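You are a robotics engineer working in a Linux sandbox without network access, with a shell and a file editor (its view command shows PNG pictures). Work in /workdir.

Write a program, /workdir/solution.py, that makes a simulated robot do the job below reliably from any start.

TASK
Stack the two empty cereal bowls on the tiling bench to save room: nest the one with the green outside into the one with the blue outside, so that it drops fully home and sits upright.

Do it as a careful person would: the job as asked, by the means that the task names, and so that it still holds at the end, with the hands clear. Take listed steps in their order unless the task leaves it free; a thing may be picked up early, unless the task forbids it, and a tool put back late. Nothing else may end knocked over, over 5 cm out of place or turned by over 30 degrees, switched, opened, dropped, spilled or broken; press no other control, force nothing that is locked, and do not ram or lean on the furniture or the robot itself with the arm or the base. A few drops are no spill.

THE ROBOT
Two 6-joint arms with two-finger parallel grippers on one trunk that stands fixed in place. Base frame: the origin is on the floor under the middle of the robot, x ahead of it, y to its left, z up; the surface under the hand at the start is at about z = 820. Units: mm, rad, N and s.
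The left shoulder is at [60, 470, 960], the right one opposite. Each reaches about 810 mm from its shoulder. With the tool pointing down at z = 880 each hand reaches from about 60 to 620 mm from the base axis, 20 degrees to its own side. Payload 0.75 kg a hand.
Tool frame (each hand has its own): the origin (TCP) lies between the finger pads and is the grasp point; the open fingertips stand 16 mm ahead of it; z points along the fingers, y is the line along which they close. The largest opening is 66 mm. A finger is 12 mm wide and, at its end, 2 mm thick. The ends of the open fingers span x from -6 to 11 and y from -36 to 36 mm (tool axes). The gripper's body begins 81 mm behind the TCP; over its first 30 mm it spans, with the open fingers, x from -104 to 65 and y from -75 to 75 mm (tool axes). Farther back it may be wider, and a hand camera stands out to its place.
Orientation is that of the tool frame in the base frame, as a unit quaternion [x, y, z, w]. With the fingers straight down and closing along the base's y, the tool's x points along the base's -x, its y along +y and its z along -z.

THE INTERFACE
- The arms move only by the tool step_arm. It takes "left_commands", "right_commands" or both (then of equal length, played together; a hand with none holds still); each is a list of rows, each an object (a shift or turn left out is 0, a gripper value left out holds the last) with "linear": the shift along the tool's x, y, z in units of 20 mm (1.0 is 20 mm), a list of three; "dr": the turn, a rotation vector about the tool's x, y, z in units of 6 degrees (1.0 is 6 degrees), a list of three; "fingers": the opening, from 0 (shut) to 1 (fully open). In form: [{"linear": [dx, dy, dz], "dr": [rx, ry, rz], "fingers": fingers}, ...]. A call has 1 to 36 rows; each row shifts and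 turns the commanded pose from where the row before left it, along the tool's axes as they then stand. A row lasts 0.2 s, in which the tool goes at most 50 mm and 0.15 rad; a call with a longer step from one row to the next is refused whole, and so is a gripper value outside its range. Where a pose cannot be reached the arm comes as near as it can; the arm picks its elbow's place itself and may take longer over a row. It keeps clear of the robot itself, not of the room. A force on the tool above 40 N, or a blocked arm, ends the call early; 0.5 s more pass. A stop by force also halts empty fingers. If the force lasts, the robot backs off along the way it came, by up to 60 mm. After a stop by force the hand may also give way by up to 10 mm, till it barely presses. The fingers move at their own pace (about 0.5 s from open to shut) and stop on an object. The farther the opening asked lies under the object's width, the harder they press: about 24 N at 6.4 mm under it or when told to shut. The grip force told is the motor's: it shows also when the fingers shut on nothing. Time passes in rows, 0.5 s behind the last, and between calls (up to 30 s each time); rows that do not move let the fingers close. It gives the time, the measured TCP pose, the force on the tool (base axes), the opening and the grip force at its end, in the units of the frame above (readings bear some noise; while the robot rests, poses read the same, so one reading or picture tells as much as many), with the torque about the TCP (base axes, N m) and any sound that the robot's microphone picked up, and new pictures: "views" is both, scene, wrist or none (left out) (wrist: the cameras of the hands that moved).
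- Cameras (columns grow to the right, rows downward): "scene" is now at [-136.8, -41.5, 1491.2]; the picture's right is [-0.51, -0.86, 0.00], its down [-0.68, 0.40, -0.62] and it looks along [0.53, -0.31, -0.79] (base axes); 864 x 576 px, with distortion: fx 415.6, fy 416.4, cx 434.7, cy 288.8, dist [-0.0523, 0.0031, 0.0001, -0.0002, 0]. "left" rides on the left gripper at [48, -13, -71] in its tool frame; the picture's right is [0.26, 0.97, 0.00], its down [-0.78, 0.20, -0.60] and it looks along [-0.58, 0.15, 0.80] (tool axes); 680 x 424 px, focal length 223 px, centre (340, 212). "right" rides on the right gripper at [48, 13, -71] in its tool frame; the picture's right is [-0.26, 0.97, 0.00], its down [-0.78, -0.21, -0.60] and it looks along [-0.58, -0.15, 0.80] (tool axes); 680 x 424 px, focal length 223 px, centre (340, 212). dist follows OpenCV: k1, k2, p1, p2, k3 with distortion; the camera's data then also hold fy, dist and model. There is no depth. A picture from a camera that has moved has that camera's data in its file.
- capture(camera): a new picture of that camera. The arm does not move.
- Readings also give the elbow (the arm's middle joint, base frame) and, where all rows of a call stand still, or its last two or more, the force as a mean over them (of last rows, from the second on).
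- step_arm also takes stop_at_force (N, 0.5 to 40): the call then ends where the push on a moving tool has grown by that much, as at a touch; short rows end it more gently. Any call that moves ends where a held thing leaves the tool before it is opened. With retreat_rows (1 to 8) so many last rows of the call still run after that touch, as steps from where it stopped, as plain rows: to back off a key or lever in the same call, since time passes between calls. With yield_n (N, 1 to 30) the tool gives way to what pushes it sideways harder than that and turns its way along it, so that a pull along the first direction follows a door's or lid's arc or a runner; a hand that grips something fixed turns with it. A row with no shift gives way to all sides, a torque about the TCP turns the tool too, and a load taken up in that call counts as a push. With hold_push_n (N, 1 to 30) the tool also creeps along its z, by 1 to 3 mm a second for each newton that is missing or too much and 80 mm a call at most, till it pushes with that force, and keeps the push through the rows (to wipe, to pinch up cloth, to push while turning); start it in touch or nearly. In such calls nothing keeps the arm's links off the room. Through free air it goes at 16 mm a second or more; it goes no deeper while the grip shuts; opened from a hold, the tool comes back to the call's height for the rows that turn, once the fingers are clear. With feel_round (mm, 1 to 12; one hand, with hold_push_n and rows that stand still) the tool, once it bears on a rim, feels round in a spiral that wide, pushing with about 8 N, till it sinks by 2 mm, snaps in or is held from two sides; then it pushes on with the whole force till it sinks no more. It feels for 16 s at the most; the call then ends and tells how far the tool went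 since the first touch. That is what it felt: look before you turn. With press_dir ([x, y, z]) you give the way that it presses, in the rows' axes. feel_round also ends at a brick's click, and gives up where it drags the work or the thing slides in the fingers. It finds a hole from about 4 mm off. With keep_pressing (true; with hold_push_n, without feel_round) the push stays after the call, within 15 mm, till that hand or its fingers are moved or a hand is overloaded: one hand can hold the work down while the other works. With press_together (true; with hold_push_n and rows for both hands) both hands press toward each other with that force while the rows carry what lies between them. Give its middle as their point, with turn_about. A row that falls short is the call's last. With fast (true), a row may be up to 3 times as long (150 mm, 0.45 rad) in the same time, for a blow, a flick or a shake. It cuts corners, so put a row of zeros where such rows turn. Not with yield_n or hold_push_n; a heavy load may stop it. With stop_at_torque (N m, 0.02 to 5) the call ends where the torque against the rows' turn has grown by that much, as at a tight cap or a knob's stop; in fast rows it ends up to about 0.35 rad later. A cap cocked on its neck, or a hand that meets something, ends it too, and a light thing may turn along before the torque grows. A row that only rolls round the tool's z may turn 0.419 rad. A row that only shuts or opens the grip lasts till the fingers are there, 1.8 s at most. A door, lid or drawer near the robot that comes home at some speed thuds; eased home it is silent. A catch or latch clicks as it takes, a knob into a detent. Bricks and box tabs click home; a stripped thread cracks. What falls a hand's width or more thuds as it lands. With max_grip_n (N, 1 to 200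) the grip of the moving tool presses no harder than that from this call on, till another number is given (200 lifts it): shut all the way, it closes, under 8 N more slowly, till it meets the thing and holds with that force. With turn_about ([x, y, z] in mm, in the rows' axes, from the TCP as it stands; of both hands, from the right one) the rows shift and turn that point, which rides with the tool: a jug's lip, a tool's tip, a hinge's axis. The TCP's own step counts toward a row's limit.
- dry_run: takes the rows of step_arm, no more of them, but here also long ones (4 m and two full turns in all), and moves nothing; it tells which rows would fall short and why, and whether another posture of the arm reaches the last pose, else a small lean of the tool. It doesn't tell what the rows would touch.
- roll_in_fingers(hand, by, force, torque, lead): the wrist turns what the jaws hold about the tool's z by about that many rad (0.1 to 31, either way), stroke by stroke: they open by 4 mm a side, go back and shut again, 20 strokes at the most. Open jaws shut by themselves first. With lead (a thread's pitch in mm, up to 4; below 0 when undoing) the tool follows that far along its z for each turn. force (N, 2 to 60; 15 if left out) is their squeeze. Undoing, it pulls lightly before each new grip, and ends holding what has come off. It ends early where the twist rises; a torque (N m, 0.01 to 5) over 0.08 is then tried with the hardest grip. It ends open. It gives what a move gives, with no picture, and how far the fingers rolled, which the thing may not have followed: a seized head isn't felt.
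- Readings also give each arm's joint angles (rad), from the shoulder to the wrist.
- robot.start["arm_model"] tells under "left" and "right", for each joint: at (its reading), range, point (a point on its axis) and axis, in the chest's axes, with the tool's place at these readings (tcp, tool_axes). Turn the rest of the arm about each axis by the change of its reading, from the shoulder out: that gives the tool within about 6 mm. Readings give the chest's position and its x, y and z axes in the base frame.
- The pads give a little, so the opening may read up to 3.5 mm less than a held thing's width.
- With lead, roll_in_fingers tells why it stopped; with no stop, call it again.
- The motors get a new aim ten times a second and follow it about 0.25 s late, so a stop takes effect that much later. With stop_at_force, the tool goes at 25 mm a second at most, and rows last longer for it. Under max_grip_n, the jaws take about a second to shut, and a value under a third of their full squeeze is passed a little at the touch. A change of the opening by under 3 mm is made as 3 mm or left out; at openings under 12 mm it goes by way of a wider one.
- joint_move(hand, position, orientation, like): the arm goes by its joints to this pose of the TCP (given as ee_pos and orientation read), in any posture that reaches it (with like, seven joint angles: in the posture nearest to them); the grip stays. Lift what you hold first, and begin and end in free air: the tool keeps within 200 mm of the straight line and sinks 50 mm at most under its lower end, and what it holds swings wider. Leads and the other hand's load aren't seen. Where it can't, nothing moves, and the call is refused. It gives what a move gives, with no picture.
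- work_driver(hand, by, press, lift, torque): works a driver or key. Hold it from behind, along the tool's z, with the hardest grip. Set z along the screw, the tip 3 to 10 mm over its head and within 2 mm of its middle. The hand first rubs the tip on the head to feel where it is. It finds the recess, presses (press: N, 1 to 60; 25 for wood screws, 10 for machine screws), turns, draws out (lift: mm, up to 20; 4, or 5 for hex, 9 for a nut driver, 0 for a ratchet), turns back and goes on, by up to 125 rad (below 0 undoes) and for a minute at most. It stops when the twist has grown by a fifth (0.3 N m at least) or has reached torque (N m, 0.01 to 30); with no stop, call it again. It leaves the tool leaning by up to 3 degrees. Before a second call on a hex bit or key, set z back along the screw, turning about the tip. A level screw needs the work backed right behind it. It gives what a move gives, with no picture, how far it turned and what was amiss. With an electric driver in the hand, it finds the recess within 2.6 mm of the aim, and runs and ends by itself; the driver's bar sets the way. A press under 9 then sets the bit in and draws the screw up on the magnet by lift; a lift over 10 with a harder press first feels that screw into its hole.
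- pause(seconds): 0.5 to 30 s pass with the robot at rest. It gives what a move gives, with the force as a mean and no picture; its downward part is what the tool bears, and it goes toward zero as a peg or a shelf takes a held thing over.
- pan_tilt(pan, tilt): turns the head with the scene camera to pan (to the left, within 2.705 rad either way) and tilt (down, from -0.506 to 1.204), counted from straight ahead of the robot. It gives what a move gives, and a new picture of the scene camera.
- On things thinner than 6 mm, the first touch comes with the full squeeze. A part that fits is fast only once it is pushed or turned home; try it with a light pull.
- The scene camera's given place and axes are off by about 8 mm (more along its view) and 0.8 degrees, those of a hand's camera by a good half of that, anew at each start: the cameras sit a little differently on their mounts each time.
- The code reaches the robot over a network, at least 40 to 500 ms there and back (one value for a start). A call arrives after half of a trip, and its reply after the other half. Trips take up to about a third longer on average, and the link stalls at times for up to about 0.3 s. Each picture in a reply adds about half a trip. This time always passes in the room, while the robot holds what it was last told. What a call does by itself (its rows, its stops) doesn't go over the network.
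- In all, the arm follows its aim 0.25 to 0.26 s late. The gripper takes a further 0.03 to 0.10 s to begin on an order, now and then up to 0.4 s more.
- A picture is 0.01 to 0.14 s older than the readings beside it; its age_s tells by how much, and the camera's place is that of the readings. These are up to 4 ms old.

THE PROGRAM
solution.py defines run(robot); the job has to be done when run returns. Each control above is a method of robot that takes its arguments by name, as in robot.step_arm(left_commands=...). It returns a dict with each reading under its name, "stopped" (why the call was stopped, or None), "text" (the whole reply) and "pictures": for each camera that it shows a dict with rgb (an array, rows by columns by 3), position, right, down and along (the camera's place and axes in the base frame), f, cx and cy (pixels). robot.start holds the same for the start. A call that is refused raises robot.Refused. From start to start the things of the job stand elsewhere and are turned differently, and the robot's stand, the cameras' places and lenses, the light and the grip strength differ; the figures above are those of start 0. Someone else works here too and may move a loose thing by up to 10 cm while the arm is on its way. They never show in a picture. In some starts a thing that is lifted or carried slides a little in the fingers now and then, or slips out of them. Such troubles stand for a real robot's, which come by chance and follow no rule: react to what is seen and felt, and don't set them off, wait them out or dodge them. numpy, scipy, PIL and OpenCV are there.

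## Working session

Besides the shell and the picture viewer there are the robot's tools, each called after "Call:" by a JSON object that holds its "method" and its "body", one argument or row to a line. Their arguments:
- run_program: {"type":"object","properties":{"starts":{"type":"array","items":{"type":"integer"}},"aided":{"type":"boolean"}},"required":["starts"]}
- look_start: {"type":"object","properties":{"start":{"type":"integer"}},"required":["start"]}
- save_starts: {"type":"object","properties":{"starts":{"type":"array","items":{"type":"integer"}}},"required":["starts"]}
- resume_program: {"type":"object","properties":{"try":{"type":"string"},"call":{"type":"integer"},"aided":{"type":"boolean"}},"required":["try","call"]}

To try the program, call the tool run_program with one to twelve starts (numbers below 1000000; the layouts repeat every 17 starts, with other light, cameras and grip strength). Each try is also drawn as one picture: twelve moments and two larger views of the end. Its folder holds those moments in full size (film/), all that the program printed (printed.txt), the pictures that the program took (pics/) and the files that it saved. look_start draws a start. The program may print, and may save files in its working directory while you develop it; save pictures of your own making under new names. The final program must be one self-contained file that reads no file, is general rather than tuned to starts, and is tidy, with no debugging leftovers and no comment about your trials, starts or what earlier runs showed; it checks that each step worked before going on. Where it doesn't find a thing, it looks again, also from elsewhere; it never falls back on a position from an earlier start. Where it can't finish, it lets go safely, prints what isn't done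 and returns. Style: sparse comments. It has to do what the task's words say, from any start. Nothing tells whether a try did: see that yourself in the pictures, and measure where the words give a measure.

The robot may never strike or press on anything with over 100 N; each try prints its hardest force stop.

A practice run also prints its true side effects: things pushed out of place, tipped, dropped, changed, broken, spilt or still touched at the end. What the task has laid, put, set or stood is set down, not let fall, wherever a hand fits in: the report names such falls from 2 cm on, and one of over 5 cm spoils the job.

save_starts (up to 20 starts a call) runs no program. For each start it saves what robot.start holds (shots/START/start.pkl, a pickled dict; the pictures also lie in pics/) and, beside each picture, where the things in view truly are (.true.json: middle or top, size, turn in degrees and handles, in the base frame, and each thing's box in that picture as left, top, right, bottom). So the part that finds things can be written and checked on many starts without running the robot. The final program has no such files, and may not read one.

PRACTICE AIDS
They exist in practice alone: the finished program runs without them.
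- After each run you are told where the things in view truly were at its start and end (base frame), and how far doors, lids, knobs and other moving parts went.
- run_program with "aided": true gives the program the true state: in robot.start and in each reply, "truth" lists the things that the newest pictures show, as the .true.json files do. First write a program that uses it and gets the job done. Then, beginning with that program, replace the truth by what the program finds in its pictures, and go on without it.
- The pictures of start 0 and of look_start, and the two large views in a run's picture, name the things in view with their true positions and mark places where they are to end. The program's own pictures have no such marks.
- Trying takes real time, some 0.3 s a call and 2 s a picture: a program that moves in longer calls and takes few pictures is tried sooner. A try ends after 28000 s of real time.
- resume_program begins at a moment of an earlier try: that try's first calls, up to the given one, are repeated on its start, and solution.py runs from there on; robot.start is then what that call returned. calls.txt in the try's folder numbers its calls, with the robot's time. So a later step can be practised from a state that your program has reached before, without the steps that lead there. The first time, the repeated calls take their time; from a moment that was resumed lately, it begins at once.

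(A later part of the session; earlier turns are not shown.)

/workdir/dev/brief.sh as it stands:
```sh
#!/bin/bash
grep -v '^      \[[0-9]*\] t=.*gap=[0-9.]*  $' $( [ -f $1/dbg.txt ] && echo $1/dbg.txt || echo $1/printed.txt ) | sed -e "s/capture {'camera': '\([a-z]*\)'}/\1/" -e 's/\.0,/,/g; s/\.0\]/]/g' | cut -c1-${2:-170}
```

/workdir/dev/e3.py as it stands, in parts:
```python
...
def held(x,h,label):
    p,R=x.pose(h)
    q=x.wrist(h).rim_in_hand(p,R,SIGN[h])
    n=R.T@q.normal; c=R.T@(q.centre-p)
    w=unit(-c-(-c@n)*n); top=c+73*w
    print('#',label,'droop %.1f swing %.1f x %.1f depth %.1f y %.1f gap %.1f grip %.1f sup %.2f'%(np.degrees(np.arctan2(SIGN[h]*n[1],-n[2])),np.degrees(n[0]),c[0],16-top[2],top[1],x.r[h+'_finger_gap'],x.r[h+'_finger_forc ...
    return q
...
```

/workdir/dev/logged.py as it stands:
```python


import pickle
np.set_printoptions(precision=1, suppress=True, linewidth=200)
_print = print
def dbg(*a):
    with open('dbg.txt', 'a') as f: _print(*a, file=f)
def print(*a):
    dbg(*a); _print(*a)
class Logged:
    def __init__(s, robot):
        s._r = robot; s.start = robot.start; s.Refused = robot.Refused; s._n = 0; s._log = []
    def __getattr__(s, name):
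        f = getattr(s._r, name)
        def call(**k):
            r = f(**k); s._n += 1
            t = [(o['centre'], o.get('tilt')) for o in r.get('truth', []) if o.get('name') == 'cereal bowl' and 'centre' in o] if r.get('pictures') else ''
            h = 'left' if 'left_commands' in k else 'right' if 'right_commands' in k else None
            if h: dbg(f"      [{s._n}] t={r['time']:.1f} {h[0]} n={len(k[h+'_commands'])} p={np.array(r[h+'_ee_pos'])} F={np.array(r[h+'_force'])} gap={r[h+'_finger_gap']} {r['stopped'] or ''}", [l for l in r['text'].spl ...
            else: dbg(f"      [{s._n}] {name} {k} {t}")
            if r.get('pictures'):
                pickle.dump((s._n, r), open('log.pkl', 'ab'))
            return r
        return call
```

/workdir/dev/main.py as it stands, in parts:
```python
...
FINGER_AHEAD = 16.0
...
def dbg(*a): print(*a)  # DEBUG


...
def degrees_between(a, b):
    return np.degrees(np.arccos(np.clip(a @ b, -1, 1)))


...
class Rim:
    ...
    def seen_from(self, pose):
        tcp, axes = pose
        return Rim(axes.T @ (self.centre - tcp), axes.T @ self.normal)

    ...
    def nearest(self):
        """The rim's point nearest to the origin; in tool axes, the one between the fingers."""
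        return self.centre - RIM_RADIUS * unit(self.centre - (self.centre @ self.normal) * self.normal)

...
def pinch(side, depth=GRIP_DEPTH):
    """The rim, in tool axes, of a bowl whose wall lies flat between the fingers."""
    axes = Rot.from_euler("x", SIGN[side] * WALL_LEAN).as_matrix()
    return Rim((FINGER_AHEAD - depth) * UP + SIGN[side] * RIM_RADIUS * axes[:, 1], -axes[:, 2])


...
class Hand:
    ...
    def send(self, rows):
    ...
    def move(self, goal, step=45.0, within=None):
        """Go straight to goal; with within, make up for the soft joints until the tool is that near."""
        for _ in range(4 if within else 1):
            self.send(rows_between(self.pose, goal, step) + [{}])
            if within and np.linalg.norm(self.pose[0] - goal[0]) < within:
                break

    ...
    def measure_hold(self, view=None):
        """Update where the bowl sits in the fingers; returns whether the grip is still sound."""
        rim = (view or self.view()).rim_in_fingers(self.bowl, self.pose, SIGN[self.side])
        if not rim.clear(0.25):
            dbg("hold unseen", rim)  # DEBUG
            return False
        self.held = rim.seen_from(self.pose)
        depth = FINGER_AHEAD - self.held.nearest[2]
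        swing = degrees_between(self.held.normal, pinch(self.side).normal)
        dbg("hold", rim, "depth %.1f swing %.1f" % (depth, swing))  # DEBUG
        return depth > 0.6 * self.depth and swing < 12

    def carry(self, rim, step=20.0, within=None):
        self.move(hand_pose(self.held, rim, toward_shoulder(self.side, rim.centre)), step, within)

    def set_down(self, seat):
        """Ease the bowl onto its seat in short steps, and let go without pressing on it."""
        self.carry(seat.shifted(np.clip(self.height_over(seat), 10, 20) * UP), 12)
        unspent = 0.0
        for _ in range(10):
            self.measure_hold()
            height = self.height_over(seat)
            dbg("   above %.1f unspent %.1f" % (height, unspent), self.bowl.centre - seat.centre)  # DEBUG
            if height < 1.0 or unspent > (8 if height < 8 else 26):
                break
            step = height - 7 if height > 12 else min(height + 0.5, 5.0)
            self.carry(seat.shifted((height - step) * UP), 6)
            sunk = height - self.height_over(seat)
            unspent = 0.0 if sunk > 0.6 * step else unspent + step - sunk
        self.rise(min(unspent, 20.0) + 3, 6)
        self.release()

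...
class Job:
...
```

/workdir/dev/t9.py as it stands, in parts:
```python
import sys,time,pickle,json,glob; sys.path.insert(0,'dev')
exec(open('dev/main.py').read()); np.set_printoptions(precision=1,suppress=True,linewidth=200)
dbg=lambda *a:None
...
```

Call:
{"method": "run_program", "body": {
  "starts": [28,30,31,32,33],
  "aided": true
}}

```text
start 28: the program ran to its end; ended at 187 s after 108 calls; force stops 0; side effects: none; picture: runs/011_start28/film.png
truly, at the start (base frame, mm): cereal bowl middle [347.0, -140.0, 854.0], turned 91.0 degrees; cereal bowl top [452.0, 109.0, 828.0], turned -73.0 degrees; cereal bowl middle [452.0, 109.0, 854.0], turned -73.0 degrees; carpenter pencil middle [590.0, -309.0, 824.0], turned -96.0 degrees; grout sponge middle [620.0, -25.0, 840.0]; contour gauge finger 20 middle [644.0, 111.0, 830.0], slid to -0.0 (shut -36.0, open 36.0); contour gauge finger 19 middle [644.0, 118.0, 830.0], slid to -0.0 (shut -36.0, open 36.0); wall tile middle [691.0, -190.0, 824.0], turned -89.0 degrees; contour gauge finger 18 middle [645.0, 124.0, 830.0], slid to -0.0 (shut -36.0, open 36.0); contour gauge finger 17 middle [646.0, 130.0, 830.0], slid to -0.0 (shut -36.0, open 36.0); contour gauge finger 16 middle [646.0, 136.0, 830.0], slid to -0.0 (shut -36.0, open 36.0); contour gauge finger 15 middle [647.0, 142.0, 830.0], slid to -0.0 (shut -36.0, open 36.0); contour gauge finger 14 middle [648.0, 148.0, 830.0], slid to -0.0 (shut -36.0, open 36.0); contour gauge finger 13 middle [648.0, 155.0, 830.0], slid to -0.0 (shut -36.0, open 36.0)
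truly, at the end (base frame, mm): cereal bowl middle [464.0, 98.0, 879.0], turned 132.0 degrees; cereal bowl top [463.0, 101.0, 828.0], turned -74.0 degrees; tile cutter scoring handle middle [675.0, -490.0, 1051.0], slid to -0.0 (shut 0.0, open 4.0); tile cutter carriage middle [675.0, -490.0, 960.0], slid to 0.0 (shut 0.0, open 205.0); carpenter pencil middle [590.0, -309.0, 824.0], turned -96.0 degrees; rubbing stone middle [620.0, 350.0, 832.0], turned -170.0 degrees; cereal bowl middle [463.0, 101.0, 854.0], turned -74.0 degrees
truly, parts that move: contour gauge finger 20 slides from -36 (shut) to 36 (open) mm: -0 at the start, -0 to -0 on the way, -0 at the end; contour gauge finger 19 slides from -36 (shut) to 36 (open) mm: -0 at the start, -0 to -0 on the way, -0 at the end; contour gauge finger 18 slides from -36 (shut) to 36 (open) mm: -0 at the start, -0 to -0 on the way, -0 at the end; contour gauge finger 17 slides from -36 (shut) to 36 (open) mm: -0 at the start, -0 to -0 on the way, -0 at the end; contour gauge finger 16 slides from -36 (shut) to 36 (open) mm: -0 at the start, -0 to -0 on the way, -0 at the end; contour gauge finger 15 slides from -36 (shut) to 36 (open) mm: -0 at the start, -0 to -0 on the way, -0 at the end; contour gauge finger 14 slides from -36 (shut) to 36 (open) mm: -0 at the start, -0 to -0 on the way, -0 at the end; contour gauge finger 13 slides from -36 (shut) to 36 (open) mm: -0 at the start, -0 to -0 on the way, -0 at the end
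Setback: the green bowl is not where it was.
Setback: the green bowl slipped out of the fingers.
Done: the green bowl sits level and fully home in the blue one.

start 30: the program ran to its end; ended at 123 s after 78 calls; force stops 0; side effects: none; picture: runs/011_start30/film.png
truly, at the start (base frame, mm): cereal bowl middle [412.0, -162.0, 854.0], turned 170.0 degrees; cereal bowl top [540.0, 122.0, 828.0], turned -179.0 degrees; cereal bowl middle [540.0, 122.0, 854.0], turned -179.0 degrees; carpenter pencil middle [640.0, -309.0, 824.0], turned -96.0 degrees; tile cutter scoring handle middle [725.0, -490.0, 1051.0], slid to -0.0 (shut 0.0, open 4.0); grout sponge middle [670.0, -25.0, 840.0]; tile cutter carriage middle [725.0, -490.0, 960.0], slid to 0.0 (shut 0.0, open 205.0); contour gauge finger 20 middle [694.0, 111.0, 830.0], slid to -0.0 (shut -36.0, open 36.0); contour gauge middle [700.0, 170.0, 830.0], turned -96.0 degrees; contour gauge finger 7 middle [702.0, 192.0, 830.0], slid to -0.0 (shut -36.0, open 36.0); contour gauge finger 6 middle [703.0, 198.0, 830.0], slid to -0.0 (shut -36.0, open 36.0); wall tile middle [741.0, -190.0, 824.0], turned -89.0 degrees; contour gauge finger 5 middle [704.0, 204.0, 830.0], slid to -0.0 (shut -36.0, open 36.0); contour gauge finger 4 middle [704.0, 210.0, 830.0], slid to -0.0 (shut -36.0, open 36.0); contour gauge finger 3 middle [705.0, 216.0, 830.0], slid to -0.0 (shut -36.0, open 36.0); contour gauge finger 2 middle [706.0, 222.0, 830.0], slid to -0.0 (shut -36.0, open 36.0)
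truly, at the end (base frame, mm): cereal bowl middle [538.0, 122.0, 879.0], turned -163.0 degrees; cereal bowl top [540.0, 122.0, 828.0], turned -179.0 degrees; tile cutter scoring handle middle [725.0, -490.0, 1051.0], slid to -0.0 (shut 0.0, open 4.0)
truly, parts that move: tile cutter scoring handle slides from 0 (shut) to 4 (open) mm: -0 at the start, -0 to -0 on the way, -0 at the end; tile cutter carriage slides from 0 (shut) to 205 (open) mm: 0 at the start, 0 to 0 on the way, 0 at the end; contour gauge finger 20 slides from -36 (shut) to 36 (open) mm: -0 at the start, -0 to -0 on the way, -0 at the end; contour gauge finger 7 slides from -36 (shut) to 36 (open) mm: -0 at the start, -0 to -0 on the way, -0 at the end; contour gauge finger 6 slides from -36 (shut) to 36 (open) mm: -0 at the start, -0 to -0 on the way, -0 at the end; contour gauge finger 5 slides from -36 (shut) to 36 (open) mm: -0 at the start, -0 to -0 on the way, -0 at the end; contour gauge finger 4 slides from -36 (shut) to 36 (open) mm: -0 at the start, -0 to -0 on the way, -0 at the end; contour gauge finger 3 slides from -36 (shut) to 36 (open) mm: -0 at the start, -0 to -0 on the way, -0 at the end
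Done: the green bowl sits level and fully home in the blue one.

start 31: the program ran to its end; ended at 82 s after 42 calls; force stops 0; side effects: none; picture: runs/011_start31/film.png
truly, at the start (base frame, mm): cereal bowl middle [395.0, -192.0, 854.0], turned 45.0 degrees; cereal bowl top [343.0, 35.0, 828.0], turned -94.0 degrees; cereal bowl middle [343.0, 35.0, 854.0], turned -94.0 degrees; carpenter pencil middle [540.0, -359.0, 824.0], turned -96.0 degrees; contour gauge finger 20 middle [594.0, 61.0, 830.0], slid to -0.0 (shut -36.0, open 36.0); contour gauge finger 19 middle [594.0, 68.0, 830.0], slid to -0.0 (shut -36.0, open 36.0); contour gauge finger 18 middle [595.0, 74.0, 830.0], slid to -0.0 (shut -36.0, open 36.0); contour gauge finger 17 middle [596.0, 80.0, 830.0], slid to -0.0 (shut -36.0, open 36.0); contour gauge finger 16 middle [596.0, 86.0, 830.0], slid to -0.0 (shut -36.0, open 36.0); contour gauge finger 15 middle [597.0, 92.0, 830.0], slid to -0.0 (shut -36.0, open 36.0); contour gauge finger 14 middle [598.0, 98.0, 830.0], slid to -0.0 (shut -36.0, open 36.0); contour gauge finger 13 middle [598.0, 105.0, 830.0], slid to -0.0 (shut -36.0, open 36.0); contour gauge finger 12 middle [599.0, 111.0, 830.0], slid to -0.0 (shut -36.0, open 36.0); grout sponge middle [570.0, -75.0, 840.0]; contour gauge finger 11 middle [600.0, 117.0, 830.0], slid to -0.0 (shut -36.0, open 36.0); contour gauge middle [600.0, 120.0, 830.0], turned -96.0 degrees
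truly, at the end (base frame, mm): cereal bowl middle [343.0, 35.0, 879.0], turned 64.0 degrees; cereal bowl top [343.0, 35.0, 828.0], turned -94.0 degrees; tile cutter scoring handle middle [625.0, -540.0, 1051.0], slid to -0.0 (shut 0.0, open 4.0); carpenter pencil middle [540.0, -359.0, 824.0], turned -96.0 degrees; tile cutter carriage middle [625.0, -540.0, 960.0], slid to 0.0 (shut 0.0, open 205.0); rubbing stone middle [570.0, 300.0, 832.0], turned -170.0 degrees
truly, parts that move: contour gauge finger 20 slides from -36 (shut) to 36 (open) mm: -0 at the start, -0 to -0 on the way, -0 at the end; contour gauge finger 19 slides from -36 (shut) to 36 (open) mm: -0 at the start, -0 to -0 on the way, -0 at the end; contour gauge finger 18 slides from -36 (shut) to 36 (open) mm: -0 at the start, -0 to -0 on the way, -0 at the end; contour gauge finger 17 slides from -36 (shut) to 36 (open) mm: -0 at the start, -0 to -0 on the way, -0 at the end; contour gauge finger 16 slides from -36 (shut) to 36 (open) mm: -0 at the start, -0 to -0 on the way, -0 at the end; contour gauge finger 15 slides from -36 (shut) to 36 (open) mm: -0 at the start, -0 to -0 on the way, -0 at the end; contour gauge finger 14 slides from -36 (shut) to 36 (open) mm: -0 at the start, -0 to -0 on the way, -0 at the end; contour gauge finger 13 slides from -36 (shut) to 36 (open) mm: -0 at the start, -0 to -0 on the way, -0 at the end
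Done: the green bowl sits level and fully home in the blue one.

start 32: the program ran to its end; ended at 120 s after 86 calls; force stops 0; side effects: none; picture: runs/011_start32/film.png
truly, at the start (base frame, mm): cereal bowl middle [401.0, -12.0, 854.0], turned -22.0 degrees; cereal bowl top [491.0, 226.0, 828.0], turned -171.0 degrees; cereal bowl middle [491.0, 226.0, 854.0], turned -171.0 degrees; contour gauge finger 19 middle [695.0, 167.0, 830.0], slid to -0.0 (shut -36.0, open 36.0); contour gauge finger 18 middle [695.0, 173.0, 830.0], slid to -0.0 (shut -36.0, open 36.0); contour gauge finger 20 middle [694.0, 161.0, 830.0], slid to -0.0 (shut -36.0, open 36.0); contour gauge finger 17 middle [696.0, 180.0, 830.0], slid to -0.0 (shut -36.0, open 36.0); contour gauge finger 16 middle [697.0, 186.0, 830.0], slid to -0.0 (shut -36.0, open 36.0); contour gauge finger 15 middle [697.0, 192.0, 830.0], slid to -0.0 (shut -36.0, open 36.0); contour gauge finger 14 middle [698.0, 198.0, 830.0], slid to -0.0 (shut -36.0, open 36.0); contour gauge finger 13 middle [698.0, 204.0, 830.0], slid to -0.0 (shut -36.0, open 36.0); contour gauge finger 12 middle [699.0, 210.0, 830.0], slid to -0.0 (shut -36.0, open 36.0); contour gauge finger 11 middle [700.0, 217.0, 830.0], slid to -0.0 (shut -36.0, open 36.0); contour gauge middle [700.0, 220.0, 830.0], turned -96.0 degrees; contour gauge finger 10 middle [700.0, 223.0, 830.0], slid to -0.0 (shut -36.0, open 36.0); contour gauge finger 9 middle [701.0, 229.0, 830.0], slid to -0.0 (shut -36.0, open 36.0)
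truly, at the end (base frame, mm): cereal bowl middle [491.0, 226.0, 879.0], turned 1.0 degrees; cereal bowl top [491.0, 226.0, 828.0], turned -171.0 degrees; cereal bowl middle [491.0, 226.0, 854.0], turned -171.0 degrees; tile cutter scoring handle middle [725.0, -440.0, 1051.0], slid to -0.0 (shut 0.0, open 4.0)
truly, parts that move: contour gauge finger 19 slides from -36 (shut) to 36 (open) mm: -0 at the start, -0 to -0 on the way, -0 at the end; contour gauge finger 18 slides from -36 (shut) to 36 (open) mm: -0 at the start, -0 to -0 on the way, -0 at the end; contour gauge finger 20 slides from -36 (shut) to 36 (open) mm: -0 at the start, -0 to -0 on the way, -0 at the end; contour gauge finger 17 slides from -36 (shut) to 36 (open) mm: -0 at the start, -0 to -0 on the way, -0 at the end; contour gauge finger 16 slides from -36 (shut) to 36 (open) mm: -0 at the start, -0 to -0 on the way, -0 at the end; contour gauge finger 15 slides from -36 (shut) to 36 (open) mm: -0 at the start, -0 to -0 on the way, -0 at the end; contour gauge finger 14 slides from -36 (shut) to 36 (open) mm: -0 at the start, -0 to -0 on the way, -0 at the end; contour gauge finger 13 slides from -36 (shut) to 36 (open) mm: -0 at the start, -0 to -0 on the way, -0 at the end
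Setback: the green bowl no longer sits well in the fingers.
Done: the green bowl sits level and fully home in the blue one.

start 33: the program ran to its end; ended at 61 s after 42 calls; force stops 0; side effects: none; picture: runs/011_start33/film.png
truly, at the start (base frame, mm): cereal bowl middle [426.0, -173.0, 854.0], turned -65.0 degrees; cereal bowl top [406.0, 43.0, 828.0], turned -24.0 degrees; cereal bowl middle [406.0, 43.0, 854.0], turned -24.0 degrees; grout sponge middle [670.0, -75.0, 840.0]
truly, at the end (base frame, mm): cereal bowl middle [406.0, 44.0, 879.0], turned -49.0 degrees; cereal bowl top [406.0, 43.0, 828.0], turned -24.0 degrees
truly, parts that move: contour gauge finger 20 slides from -36 (shut) to 36 (open) mm: -0 at the start, -0 to -0 on the way, -0 at the end; contour gauge finger 19 slides from -36 (shut) to 36 (open) mm: -0 at the start, -0 to -0 on the way, -0 at the end; contour gauge finger 18 slides from -36 (shut) to 36 (open) mm: -0 at the start, -0 to -0 on the way, -0 at the end; contour gauge finger 17 slides from -36 (shut) to 36 (open) mm: -0 at the start, -0 to -0 on the way, -0 at the end; contour gauge finger 16 slides from -36 (shut) to 36 (open) mm: -0 at the start, -0 to -0 on the way, -0 at the end; contour gauge finger 15 slides from -36 (shut) to 36 (open) mm: -0 at the start, -0 to -0 on the way, -0 at the end; contour gauge finger 14 slides from -36 (shut) to 36 (open) mm: -0 at the start, -0 to -0 on the way, -0 at the end; contour gauge finger 13 slides from -36 (shut) to 36 (open) mm: -0 at the start, -0 to -0 on the way, -0 at the end
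Done: the green bowl sits level and fully home in the blue one.
```

```bash
cd /workdir; bash dev/brief.sh runs/011_start28 165 | sed -n '/Setback: the green bowl is not/,$p' | head -120
```

```text
Setback: the green bowl is not where it was.
      [15] pan_tilt {'pan': 0, 'tilt': 0.85} [([363, -237, 854], 0), ([452, 109, 854], 0)]
rims [(<[456.8 105.3 889.4] n=[-2.4  0.5] sup=0.99/1.00>, 'blue'), (<[456.8 105.3 889.4] n=[-2.4  0.6] sup=0.99/1.00>, 'blue'), (<[ 359.3 -235.5  895.3] n=[-0.4  1.3
survey <[ 359.3 -235.5  893.9] n=[1.9 0.7] sup=0.00/1.00> <[456.8 105.3 888. ] n=[0. 0.] sup=0.00/1.00>
pick right [-0.8 -0.6  0. ] 19.0
      [17] right [([363, -237, 854], 0), ([452, 109, 854], 0)]
approach green 85.0 <[ 369.2 -242.4  887.6] n=[-2.2  2.9] sup=0.96/0.96>
      [19] right [([363, -237, 854], 0), ([452, 109, 854], 0)]
approach green 36.0 <[ 364.  -235.8  888.4] n=[-2.2  2.6] sup=0.87/0.89>
      [20] scene [([363, -237, 854], 0), ([452, 109, 854], 0)]
   watch <[456.6 105.2 889.4] n=[-2.4  0.5] sup=0.99/1.00> 0.622292 off 0.2
      [22] right [([363, -237, 854], 0), ([452, 109, 854], 0)]
grasp 7.0 <[ 362.  -233.1  888.5] n=[-2.1  2.3] sup=0.83/0.88>
   miss [-4.5  0.1  6.5]
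      [24] right [([363, -237, 854], 0), ([452, 109, 854], 0)]
grasp 0.0 <[ 361.8 -232.4  888.7] n=[-2.1  2.2] sup=0.85/0.88>
   miss [-0.7 -0.   0.4]
      [27] right [([357, -244, 881], 4), ([452, 109, 854], 0)]
hold <[ 360.7 -241.7  916.7] n=[1.5 2.7] sup=0.63/0.64> depth 20.3 swing 2.1
put aside <[ 335.1 -120.   888.4] n=[-2.2  2.6] sup=0.00/1.00> 124.32413763000702 [1.]
      [30] right [([338, -120, 880], 0), ([452, 109, 854], 0)]
hold <[ 337.5 -115.9  914.9] n=[-2.4  2. ] sup=0.63/0.64> depth 19.9 swing 2.2
   above 26.5 unspent 0.0 [ 2.4  4.1 26.5]
      [32] right [([336, -125, 859], 1), ([452, 109, 854], 0)]
hold <[ 334.6 -120.1  893.9] n=[-2.4  2.7] sup=0.61/0.63> depth 19.5 swing 2.1
   above 5.5 unspent 0.0 [-0.5 -0.1  5.5]
      [34] right [([336, -125, 855], 1), ([452, 109, 854], 0)]
hold <[ 334.5 -119.8  889.6] n=[-2.3  2.8] sup=0.59/0.62> depth 20.0 swing 2.1
   above 1.2 unspent 0.0 [-0.7  0.2  1.2]
      [36] right [([336, -125, 854], 0), ([452, 109, 854], 0)]
hold <[ 334.9 -119.8  889. ] n=[-2.2  1.9] sup=0.62/0.64> depth 19.8 swing 2.2
   above 0.6 unspent 0.0 [-0.3  0.2  0.6]
      [42] pan_tilt {'pan': 0, 'tilt': 0.85} [([336, -125, 854], 0), ([452, 109, 854], 0)]
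rims [(<[458.  105.7 888.1] n=[-2.7  0.5] sup=1.00/1.00>, 'blue'), (<[457.9 105.6 888.2] n=[-2.7  0.6] sup=1.00/1.00>, 'blue'), (<[ 335.1 -125.   893.1] n=[-1.2  0.9
survey <[ 335.1 -125.   893. ] n=[1.6 0.3] sup=0.00/1.00> <[458.  105.7 888. ] n=[0. 0.] sup=0.00/1.00>
      [44] left [([336, -125, 854], 0), ([452, 109, 854], 0)]
approach blue 85.0 <[455.4 116.4 891.8] n=[0.7 0.4] sup=0.78/0.88>
      [46] left [([336, -125, 854], 0), ([452, 109, 854], 0)]
approach blue 36.0 <[456.5 114.6 890.1] n=[1.2 1.2] sup=0.75/0.85>
pick left [-0.4  0.9  0. ] 19.0
      [49] left [([336, -125, 854], 0), ([452, 109, 854], 0)]
approach green 85.0 <[ 342.5 -121.1  890.3] n=[1.3 1. ] sup=0.80/0.95>
      [51] left [([336, -125, 854], 0), ([452, 109, 854], 0)]
approach green 36.0 <[ 342.5 -122.1  889.9] n=[1.4 0.7] sup=0.72/0.78>
      [52] scene [([336, -125, 854], 0), ([452, 109, 854], 0)]
   watch <[458.4 105.8 888. ] n=[-2.7  0.5] sup=0.47/0.48> 0.6070354 off 0.5
   search <[458.4 105.8 888. ] n=[-2.7  0.5] sup=0.47/0.48>
      [54] left [([336, -125, 854], 0), ([452, 109, 854], 0)]
grasp 7.0 <[ 343.1 -122.2  890. ] n=[1.2 0.6] sup=0.59/0.72>
   miss [-0.4  5.9  3.4]
      [56] left [([336, -125, 854], 0), ([452, 109, 854], 0)]
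grasp 0.0 <[ 342.2 -122.6  889.9] n=[1.3 0.6] sup=0.57/0.71>
   miss [-1.3  0.2  0.2]
      [59] left [([336, -121, 870], 3), ([452, 109, 854], 0)]
hold <[ 344.3 -120.1  905.7] n=[ 3.2 -1.8] sup=0.57/0.65> depth 18.4 swing 1.0
      [60] scene [([336, -122, 870], 3), ([452, 109, 854], 0)]
   watch <[457.8 105.1 888.1] n=[-2.7  0.5] sup=0.29/0.30> 0.57670605 off 0.6
   search <[457.8 105.1 888.1] n=[-2.7  0.5] sup=0.29/0.30>
      [62] left [([366, -66, 893], 1), ([452, 109, 854], 0)]
hold <[373.1 -62.5 928.7] n=[1.6 0.6] sup=0.57/0.63> depth 18.0 swing 1.2
      [63] scene [([366, -65, 893], 1), ([452, 109, 854], 0)]
   watch <[458.7 108.9 888.1] n=[-2.7  0.6] sup=0.17/0.23> 0.19822136 off 3.3
   search <[458.7 108.9 888.1] n=[-2.7  0.6] sup=0.17/0.23>
      [66] left [([452, 110, 934], 1), ([452, 109, 854], 0)]
hold <[457.3 116.6 969.4] n=[1.7 1.6] sup=0.53/0.68> depth 13.1 swing 1.3
   below <[455.4 113.7 889.9] n=[1.3 1.2] sup=0.37/0.73> blue [ 0.1  0.2 -0.2]
      [68] left [([444, 120, 889], 22), ([452, 110, 854], 0)]
hold <[456.6 115.6 921.9] n=[ 17.4 -12.8] sup=0.69/0.69> depth 5.3 swing 24.8
   above 5.8 unspent 0.0 [-0.4  0.5  5.8]
      [70] left [([454, 110, 883], 7), ([461, 103, 854], 0)]
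hold <[459.2 109.5 918.8] n=[ 8.3 -1.8] sup=0.67/0.71> depth 5.1 swing 33.8
   above 2.7 unspent 12.9 [ 2.2 -5.6  2.7]
      [71] t=125.4 l n=5 p=[398.1 167.7 928.2] F=[ 2.4 -1.1  3.5] gap=0.0 stopped in row 1 (left hand): the held thing left the tool; the commanded pose is now the m
Setback: the green bowl slipped out of the fingers.
      [74] pan_tilt {'pan': 0, 'tilt': 0.85} [([459, 103, 882], 3), ([463, 99, 854], 0)]
rims [(<[461.7  97.3 920.5] n=[ 0.1 -2.9] sup=0.88/0.97>, 'green')]
under <[464.8  94.8 894.6] n=[-2.7  0.5] sup=0.00/1.00> 0.6892803
survey <[461.7  97.3 920.4] n=[ 2.8 -3.4] sup=0.00/1.00> <[464.8  94.8 888. ] n=[0. 0.] sup=0.00/1.00>
pick left [-0.7  0.7  0. ] 19.0
      [77] left [([459, 103, 882], 3), ([463, 99, 854], 0)]
approach green 85.0 <[465.4 108.9 917.9] n=[ 2.5 -1.7] sup=0.89/0.91>
      [79] left [([459, 103, 882], 3), ([463, 99, 854], 0)]
approach green 36.0 <[465.7 107.5 917.3] n=[ 2.9 -1.8] sup=0.77/0.85>
      [81] left [([459, 103, 882], 3), ([463, 99, 854], 0)]
grasp 7.0 <[465.8 107.3 917.4] n=[ 3.1 -1.8] sup=0.75/0.84>
   miss [-0.3  1.   6.3]
      [86] left [([459, 103, 882], 3), ([463, 99, 854], 0)]
grasp 0.0 <[465.9 107.  917.4] n=[ 3.  -1.9] sup=0.76/0.85>
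   miss [-0.4  0.5 -0.9]
      [89] left [([459, 108, 901], 7), ([463, 101, 854], 0)]
hold <[466.7 111.3 935.8] n=[ 6.  -2.9] sup=0.56/0.62> depth 19.4 swing 1.3
      [92] left [([464, 99, 903], 1), ([463, 101, 854], 0)]
hold <[468.5 104.6 938.7] n=[0.1 1.4] sup=0.40/0.61> depth 19.4 swing 1.4
   above 21.3 unspent 0.0 [ 0.6 -0.1 21.3]
      [94] left [([464, 98, 900], 2), ([463, 101, 854], 0)]
hold <[468.2 104.1 934.5] n=[-0.5  2.2] sup=0.42/0.60> depth 19.0 swing 1.5
   above 17.2 unspent 10.9 [ 0.3 -0.7 17.2]
      [96] left [([464, 98, 898], 2), ([463, 101, 854], 0)]
hold <[468.1 104.1 933.7] n=[-0.7  2.3] sup=0.41/0.61> depth 19.4 swing 1.4
   above 16.4 unspent 20.0 [ 0.3 -0.6 16.4]
      [98] left [([464, 99, 892], 1), ([463, 101, 854], 0)]
hold <[468.2 105.1 927.3] n=[-0.1  1.8] sup=0.45/0.62> depth 19.7 swing 1.4
   above 10.0 unspent 0.0 [ 0.4  0.3 10. ]
      [100] left [([463, 100, 887], 1), ([463, 101, 854], 0)]
hold <[467.3 105.5 922.6] n=[0.4 1.4] sup=0.47/0.61> depth 19.7 swing 1.5
   above 5.3 unspent 0.0 [-0.5  0.8  5.3]
      [102] left [([464, 98, 882], 1), ([463, 101, 854], 0)]
hold <[468.2 103.4 917.5] n=[0.1 1.4] sup=0.47/0.60> depth 19.2 swing 1.4
   above 0.1 unspent 0.0 [ 0.4 -1.3  0.1]
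      [108] pan_tilt {'pan': 0, 'tilt': 0.85} [([464, 98, 879], 0), ([463, 101, 854], 0)]
rims [(<[465.5  94.7 916.8] n=[-2.3  1.1] sup=0.89/0.93>, 'green')]
under <[466.9  94.8 890.8] n=[-2.7  0.5] sup=0.00/1.00> 0.67266524
survey <[465.5  94.7 916.7] n=[0.4 0.6] sup=0.00/1.00> <[466.9  94.8 888. ] n=[0. 0.] sup=0.00/1.00>
Done: the green bowl sits level and fully home in the blue one.
```

View /workdir/runs/011_start28/film.png

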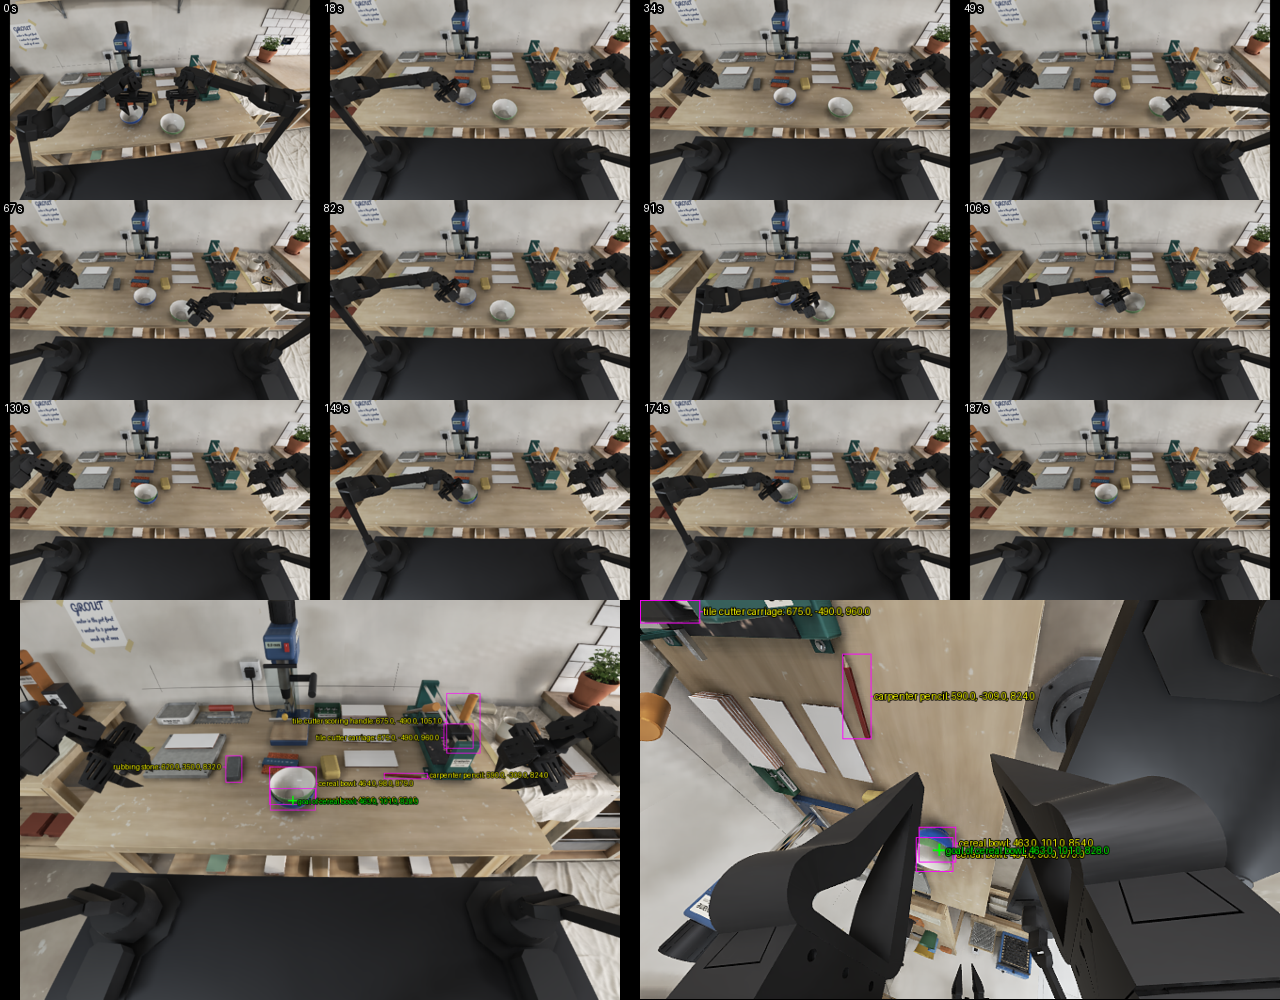

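```bash
cd /workdir; bash dev/brief.sh runs/011_start32 135 | sed -n '/^pick/,/pan_tilt/p' | grep -vE 'approach|grasp|miss|watch|search|scene' | head -48; for s in 30 31 33; do echo == $s; grep -E 'below|search|Setback|survey|put aside' runs/011_start$s/dbg.txt | cut -c1-120; grep -oE 'depth [0-9.]+' runs/011_start$s/dbg.txt | cut -d' ' -f2 | tr '\n' ' '; echo; done
```

```text
pick left [-0.6  0.8  0. ] 19.0
      [10] left [([401, -12, 854], 0), ([491, 226, 854], 0)]
      [12] left [([401, -12, 854], 0), ([491, 226, 854], 0)]
      [15] left [([401, -12, 854], 0), ([491, 226, 854], 0)]
      [20] left [([401, -12, 854], 0), ([491, 226, 854], 0)]
      [23] left [([401, -12, 854], 0), ([491, 226, 854], 0)]
      [26] left [([390, -2, 879], 5), ([491, 226, 854], 0)]
hold <[390.3  -4.8 919.8] n=[ 1.3 -2.1] sup=0.68/0.70> depth 8.7 swing 1.6
Setback: the green bowl no longer sits well in the fingers.
      [27] left [([390, -2, 880], 4), ([491, 226, 854], 0)]
hold <[390.4  -4.9 920. ] n=[ 1.3 -2.1] sup=0.66/0.70> depth 8.9 swing 1.6
put aside <[392.    0.  899.2] n=[0.7 0.5] sup=0.00/1.00> 5.15428890493053 [1.]
      [29] left [([392, -2, 884], 2), ([491, 226, 854], 0)]
hold <[391.7  -3.1 924.7] n=[0.4 0.6] sup=0.67/0.70> depth 8.7 swing 1.7
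   above 25.6 unspent 0.0 [-0.3 -3.1 25.6]
      [31] left [([394, -1, 878], 1), ([491, 226, 854], 0)]
hold <[393.2  -1.9 918.1] n=[0.  1.5] sup=0.67/0.70> depth 8.7 swing 2.0
   above 18.9 unspent 12.2 [ 1.2 -1.9 18.9]
      [33] left [([393, 2, 874], 1), ([491, 226, 854], 0)]
hold <[393.    1.  914.1] n=[0.2 1.2] sup=0.66/0.70> depth 8.5 swing 1.9
   above 14.9 unspent 20.5 [ 1.   1.  14.9]
      [35] left [([392, 2, 869], 2), ([491, 226, 854], 0)]
hold <[391.9   1.  909.3] n=[0.7 0.9] sup=0.66/0.70> depth 8.2 swing 2.0
   above 10.1 unspent 24.0 [-0.1  1.  10.1]
      [37] left [([393, 2, 864], 2), ([491, 226, 854], 0)]
hold <[392.7   0.7 904.5] n=[0.7 0.5] sup=0.68/0.70> depth 8.4 swing 1.9
   above 5.4 unspent 0.0 [0.7 0.7 5.4]
      [39] left [([394, 1, 861], 2), ([491, 226, 854], 0)]
hold <[393.7  -0.2 901.7] n=[0.5 0.5] sup=0.66/0.69> depth 8.6 swing 2.1
   above 2.6 unspent 2.2 [ 1.6 -0.2  2.6]
      [41] left [([391, 1, 858], 2), ([491, 226, 854], 0)]
hold <[391.6  -0.  898.3] n=[0.9 0.5] sup=0.67/0.69> depth 8.7 swing 2.1
   above -0.9 unspent 0.0 [-0.5 -0.  -0.9]
      [47] pan_tilt {'pan': 0, 'tilt': 0.85} [([390, 3, 854], 0), ([491, 226, 854], 0)]
pick left [-0.6  0.8  0. ] 19.0
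      [55] left [([390, 3, 854], 0), ([491, 226, 854], 0)]
      [57] left [([390, 3, 854], 0), ([491, 226, 854], 0)]
      [60] left [([390, 3, 854], 0), ([491, 226, 854], 0)]
      [62] left [([390, 3, 854], 0), ([491, 226, 854], 0)]
      [65] left [([383, 10, 864], 4), ([491, 226, 854], 0)]
hold <[383.6   7.7 904.3] n=[ 1.2 -1.1] sup=0.66/0.66> depth 19.8 swing 0.7
      [68] left [([415, 48, 901], 1), ([491, 226, 854], 0)]
hold <[413.4  48.6 941.5] n=[-1.1  2.5] sup=0.64/0.66> depth 19.7 swing 0.7
      [72] left [([491, 226, 935], 1), ([491, 226, 854], 0)]
hold <[490.7 228.1 975. ] n=[-0.3  2.6] sup=0.52/0.65> depth 20.1 swing 0.8
   below <[492.2 224.6 893.9] n=[-1.   2.1] sup=0.37/0.76> blue [-0.1 -0.4 -0. ]
      [74] left [([494, 226, 921], 2), ([491, 226, 854], 0)]
hold <[491.7 228.9 960.5] n=[-2.7  3.4] sup=0.53/0.64> depth 19.9 swing 0.6
== 30
survey <[ 409.1 -166.4  892.1] n=[0.7 0.1] sup=0.00/1.00> <[539.2 115.6 888. ] n=[0. 0.] sup=0.00/1.00>
put aside <[409.1 -80.  884.6] n=[ 2.4 -0.8] sup=0.00/1.00> 143.59958322388988 [1.]
survey <[405.5 -77.  890.1] n=[1.  0.5] sup=0.00/1.00> <[539.4 115.7 888. ] n=[0. 0.] sup=0.00/1.00>
   search <[538.7 118.2 898.7] n=[-2.6 -0.1] sup=0.16/0.17>
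   search <[539.4 115.7 898.7] n=[-2.6 -0.1] sup=0.00/1.00>
   search <[538.4 113.7 898.7] n=[-2.6 -0.1] sup=0.17/0.17>
   below <[541.9 121.5 891. ] n=[0.  0.1] sup=0.38/0.78> blue [ 1.3 -0.7 -0.9]
survey <[530.8 114.  917.6] n=[ 1.1 -0.4] sup=0.00/1.00> <[532.8 113.8 888. ] n=[0. 0.] sup=0.00/1.00>
20.6 7.5 7.8 7.6 7.5 7.2 19.3 19.5 19.3 19.4 19.5 19.2 19.3 
== 31
survey <[ 380.1 -197.2  887.8] n=[ 0.5 -0.1] sup=0.00/1.00> <[332.1  28.3 888. ] n=[0. 0.] sup=0.00/1.00>
   below <[347.   21.5 883.9] n=[2.6 2.1] sup=0.26/0.63> blue [ 0.7  1.3 -0.1]
survey <[330.8  27.7 913.8] n=[ 0.2 -0.4] sup=0.00/1.00> <[331.2  27.3 888. ] n=[0. 0.] sup=0.00/1.00>
20.0 20.3 20.2 19.9 19.7 19.9 19.8 
== 33
survey <[ 407.9 -177.   884.9] n=[-0.3  1.1] sup=0.00/1.00> <[383.6  36.6 888. ] n=[0. 0.] sup=0.00/1.00>
   below <[405.6  44.  889.4] n=[-1.7  0.9] sup=0.23/0.61> blue [ 0.8 -2.1 -0.2]
survey <[386.2  38.6 909.4] n=[-0.2  0.8] sup=0.00/1.00> <[385.9  39.  888. ] n=[0. 0.] sup=0.00/1.00>
19.8 18.9 15.8 15.9 15.7 15.5 16.3 
```

```bash
cd /workdir; python3 - <<'EOF'
import re
s=open('dev/main.py').read()
old=s[s.index("        self.held = rim.seen_from(self.pose)\n        depth = FINGER_AHEAD"):s.index("    def carry(self, rim")]
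new='''        held = rim.seen_from(self.pose)
        depth = FINGER_AHEAD - held.nearest[2]
        swung = degrees_between(held.normal, pinch(self.side).normal) > 12
        dbg("hold", rim, "depth %.1f swing %.1f" % (depth, degrees_between(held.normal, pinch(self.side).normal)))  # DEBUG
        self.held = pinch(self.side, depth) if swung else held  # a swung bowl swings back as it is set down
        return depth > 0.6 * self.depth and not swung

'''
s=s.replace(old,new)
s=s.replace("unspent = 0.0 if sunk > 0.6 * step else unspent + step - sunk","unspent = 0.0 if sunk > min(0.6 * step, 3.5) else unspent + step - sunk")
open('dev/main.py','w').write(s)
EOF
sed -n '/^pick/,/below/p' runs/010_start22/dbg.txt | grep -E '^ +\[' | cut -c1-130 | tail -14; sed -n '/^pick/,/below/p' runs/010_start25/dbg.txt | grep -E '^ +\[' | cut -c1-130 | tail -9
```

```text
      [20] t=34.7 r n=2 p=[ 368.6 -155.5  884.6] F=[-1.4 -1.9  2.6] gap=65.9  
      [21] t=35.8 r n=2 p=[ 368.5 -157.2  883.7] F=[2.3 2.2 3.6] gap=65.9  
      [22] capture {'camera': 'right'} [([420.0, -105.0, 854.0], 0), ([448.0, 83.0, 854.0], 0)]
      [23] t=38.3 r n=5 p=[ 368.3 -158.4  883. ] F=[-0.7  0.8  3.8] gap=4.2  
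      [24] t=40.6 r n=8 p=[ 363.3 -163.5  906.1] F=[  1.7  -0.1 -13.8] gap=4.2  
      [25] capture {'camera': 'right'} [([416.0, -115.0, 872.0], 4), ([448.0, 83.0, 854.0], 0)]
      [26] capture {'camera': 'scene'} [([416.0, -115.0, 872.0], 4), ([448.0, 83.0, 854.0], 0)]
      [27] t=43.0 r n=3 p=[ 373.2 -166.3  927.3] F=[ -0.5   1.  -12.8] gap=4.2  
      [28] capture {'camera': 'right'} [([422.0, -112.0, 896.0], 1), ([448.0, 83.0, 854.0], 0)]
      [29] capture {'camera': 'scene'} [([422.0, -112.0, 896.0], 1), ([448.0, 83.0, 854.0], 0)]
      [30] t=46.6 r n=9 p=[ 386.8 -105.2  989.9] F=[-10.8 -12.8  -7.5] gap=4.2  
      [31] t=47.9 r n=3 p=[ 385.6 -102.9  973.5] F=[-11.3 -15.3  -7.2] gap=4.2  
      [32] t=50.8 r n=11 p=[410.5  17.7 968.6] F=[-17.6 -24.4 -10.3] gap=4.2  
      [33] capture {'camera': 'right'} [([449.0, 81.0, 936.0], 1), ([448.0, 83.0, 854.0], 0)]
      [44] t=66.4 l n=8 p=[335.4 -37.8 902.1] F=[ -3.2   4.7 -11.7] gap=3.1  
      [45] capture {'camera': 'left'} [([376.0, -93.0, 868.0], 3), ([500.0, 86.0, 854.0], 0)]
      [46] capture {'camera': 'scene'} [([376.0, -93.0, 868.0], 3), ([500.0, 86.0, 854.0], 0)]
      [47] t=69.7 l n=5 p=[353.6 -14.8 932.1] F=[ 13.4 -24.3  -3.1] gap=3.1  
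      [48] capture {'camera': 'left'} [([390.0, -74.0, 900.0], 1), ([500.0, 86.0, 854.0], 0)]
      [49] capture {'camera': 'scene'} [([390.0, -74.0, 900.0], 1), ([500.0, 86.0, 854.0], 0)]
      [50] t=74.0 l n=9 p=[384.5  37.5 973.8] F=[  7.1 -11.9  -6.3] gap=3.1  
      [51] t=76.6 l n=10 p=[446.2 134.  974.4] F=[ 16.8 -14.8  -1.2] gap=3.1  
      [52] capture {'camera': 'left'} [([499.0, 87.0, 942.0], 1), ([500.0, 86.0, 854.0], 0)]
```

```bash
cd /workdir; python3 - <<'EOF'
import re,glob,numpy as np,os
for d in sorted(glob.glob('runs/00[78]*')+glob.glob('runs/01*')):
    f=d+'/dbg.txt' if os.path.exists(d+'/dbg.txt') else d+'/printed.txt'
    L=[]
    for l in open(f):
        m=re.search(r'\[(\d+)\] t=\S+ (\w) n=\d+ p=\[(.*?)\] F=\[(.*?)\]',l)
        if m: L.append((np.linalg.norm(np.array(m[4].split(),float)),m[1],m[2],m[3],m[4]))
    L.sort(reverse=True)
    print(d[5:], ' | '.join('%.0f #%s %s p=%s'%(a,b,c,' '.join('%.0f'%float(v) for v in p.split())) for a,b,c,p,F in L[:3]))
EOF
```

```text
007_start0 26 #74 r p=374 -24 964 | 20 #52 r p=352 -39 967 | 20 #6 r p=368 -32 916
007_start2 28 #54 l p=343 -27 903 | 24 #93 l p=379 62 924 | 23 #80 l p=315 -11 983
007_start3 27 #22 l p=416 21 921 | 24 #9 l p=384 -19 987 | 23 #25 l p=434 82 973
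008_start1 27 #22 l p=331 -5 926 | 22 #25 l p=355 52 973 | 19 #9 l p=297 -7 991
008_start12 25 #56 l p=348 7 930 | 21 #59 l p=355 70 973 | 19 #47 l p=343 -12 893
008_start4 27 #53 l p=378 -6 925 | 23 #57 l p=452 155 973 | 22 #38 l p=361 4 979
008_start7 24 #51 l p=362 11 938 | 22 #54 l p=393 68 974 | 22 #36 l p=326 -18 987
010_start22 32 #32 r p=410 18 969 | 24 #4 r p=389 -5 965 | 24 #43 r p=408 17 1015
010_start23 25 #53 l p=374 29 931 | 23 #56 l p=375 93 981 | 21 #42 l p=371 -25 899
010_start25 28 #47 l p=354 -15 932 | 22 #51 l p=446 134 974 | 22 #41 l p=338 -40 886
010_start26 31 #36 r p=396 24 967 | 21 #44 r p=394 21 911 | 20 #35 r p=402 -97 973
010_start27 27 #31 r p=357 29 966 | 21 #4 r p=351 3 966 | 19 #30 r p=375 -89 974
011_start28 27 #9 l p=310 -47 991 | 27 #13 l p=318 -64 994 | 27 #61 l p=337 -0 927
011_start30 25 #59 l p=389 17 936 | 22 #63 l p=480 166 971 | 20 #62 l p=421 69 975
011_start31 20 #27 r p=314 -39 965 | 16 #26 r p=331 -157 976 | 16 #6 r p=308 -50 920
011_start32 23 #28 l p=350 58 932 | 21 #67 l p=369 102 935 | 20 #21 l p=351 52 894
011_start33 24 #27 r p=365 -13 969 | 18 #25 r p=368 -134 988 | 18 #6 r p=353 -25 920
```

```bash
cd /workdir; cat > dev/inject.py <<'EOF'

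_run = run
def run(robot):
    job = Job(robot)
    h = job.hands[SIDE]
    if np.any(SHIFT):
        tcp, axes = h.pose
        h.move((tcp + SHIFT, axes), 15, within=5)
    h.send([{"fingers": 0.25}, {}, {}, {"fingers": 0.0}, {}, {}])
    class Proxy:
        start = job.reply
        def __getattr__(s, n): return getattr(robot, n)
    _run(Proxy())
EOF
cat > dev/mk.sh <<'EOF'
#!/bin/bash
cd /workdir; (cat dev/main.py dev/logged.py; echo "SIDE='$1'; SHIFT=np.array([$2],float)"; cat dev/inject.py) > solution.py
EOF
bash dev/mk.sh right 12,55,0
```

```text
(no output)
```

Call:
{"method": "resume_program", "body": {
  "try": "010_start22",
  "call": 31,
  "aided": true
}}

```text
start 22: the program ran to its end; ended at 557 s after 155 calls; force stops 0; side effects: cereal bowl tipped; cereal bowl was pushed out of place; picture: runs/012_start22/film.png
truly, at the start (base frame, mm): cereal bowl middle [434.0, -157.0, 854.0], turned -156.0 degrees; cereal bowl top [448.0, 83.0, 828.0], turned 65.0 degrees; cereal bowl middle [448.0, 83.0, 854.0], turned 65.0 degrees; carpenter pencil middle [590.0, -309.0, 824.0], turned -96.0 degrees; tile cutter scoring handle middle [675.0, -490.0, 1051.0], slid to -0.0 (shut 0.0, open 4.0); tile cutter carriage middle [675.0, -490.0, 960.0], slid to 0.0 (shut 0.0, open 205.0); grout sponge middle [620.0, -25.0, 840.0]; contour gauge finger 20 middle [644.0, 111.0, 830.0], slid to -0.0 (shut -36.0, open 36.0); contour gauge finger 19 middle [645.0, 117.0, 830.0], slid to -0.0 (shut -36.0, open 36.0); contour gauge finger 18 middle [645.0, 123.0, 830.0], slid to -0.0 (shut -36.0, open 36.0); contour gauge finger 17 middle [646.0, 130.0, 830.0], slid to -0.0 (shut -36.0, open 36.0); contour gauge finger 16 middle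 [646.0, 136.0, 830.0], slid to -0.0 (shut -36.0, open 36.0); contour gauge finger 15 middle [647.0, 142.0, 830.0], slid to -0.0 (shut -36.0, open 36.0); contour gauge finger 14 middle [648.0, 148.0, 830.0], slid to -0.0 (shut -36.0, open 36.0); contour gauge finger 13 middle [648.0, 154.0, 830.0], slid to -0.0 (shut -36.0, open 36.0); contour gauge finger 12 middle [649.0, 160.0, 830.0], slid to -0.0 (shut -36.0, open 36.0)
truly, at the end (base frame, mm): cereal bowl middle [429.0, -48.0, 867.0], turned -133.0 degrees; cereal bowl top [444.0, 69.0, 851.0], turned 62.0 degrees; tile cutter scoring handle middle [675.0, -490.0, 1051.0], slid to -0.0 (shut 0.0, open 4.0); tile cutter carriage middle [675.0, -490.0, 960.0], slid to 0.0 (shut 0.0, open 205.0); carpenter pencil middle [590.0, -309.0, 824.0], turned -96.0 degrees; rubbing stone middle [620.0, 350.0, 832.0], turned -170.0 degrees
truly, parts that move: tile cutter scoring handle slides from 0 (shut) to 4 (open) mm: -0 at the start, -0 to -0 on the way, -0 at the end; tile cutter carriage slides from 0 (shut) to 205 (open) mm: 0 at the start, 0 to 0 on the way, 0 at the end; contour gauge finger 20 slides from -36 (shut) to 36 (open) mm: -0 at the start, -0 to -0 on the way, -0 at the end; contour gauge finger 19 slides from -36 (shut) to 36 (open) mm: -0 at the start, -0 to -0 on the way, -0 at the end; contour gauge finger 18 slides from -36 (shut) to 36 (open) mm: -0 at the start, -0 to -0 on the way, -0 at the end; contour gauge finger 17 slides from -36 (shut) to 36 (open) mm: -0 at the start, -0 to -0 on the way, -0 at the end; contour gauge finger 16 slides from -36 (shut) to 36 (open) mm: -0 at the start, -0 to -0 on the way, -0 at the end; contour gauge finger 15 slides from -36 (shut) to 36 (open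) mm: -0 at the start, -0 to -0 on the way, -0 at the end
Setback: the two bowls were not both found.
Setback: the two bowls were not both found.
Setback: the two bowls were not both found.
Setback: the two bowls were not both found.
Setback: the two bowls were not both found.
Setback: the two bowls were not both found.
Setback: the two bowls were not both found.
Setback: the two bowls were not both found.
Setback: the two bowls were not both found.
Setback: the two bowls were not both found.
Setback: the two bowls were not both found.
Setback: the two bowls were not both found.
Setback: the two bowls were not both found.
Setback: the two bowls were not both found.
Setback: the two bowls were not both found.
Not done: the green bowl is not seen level and fully home in the blue one.
```

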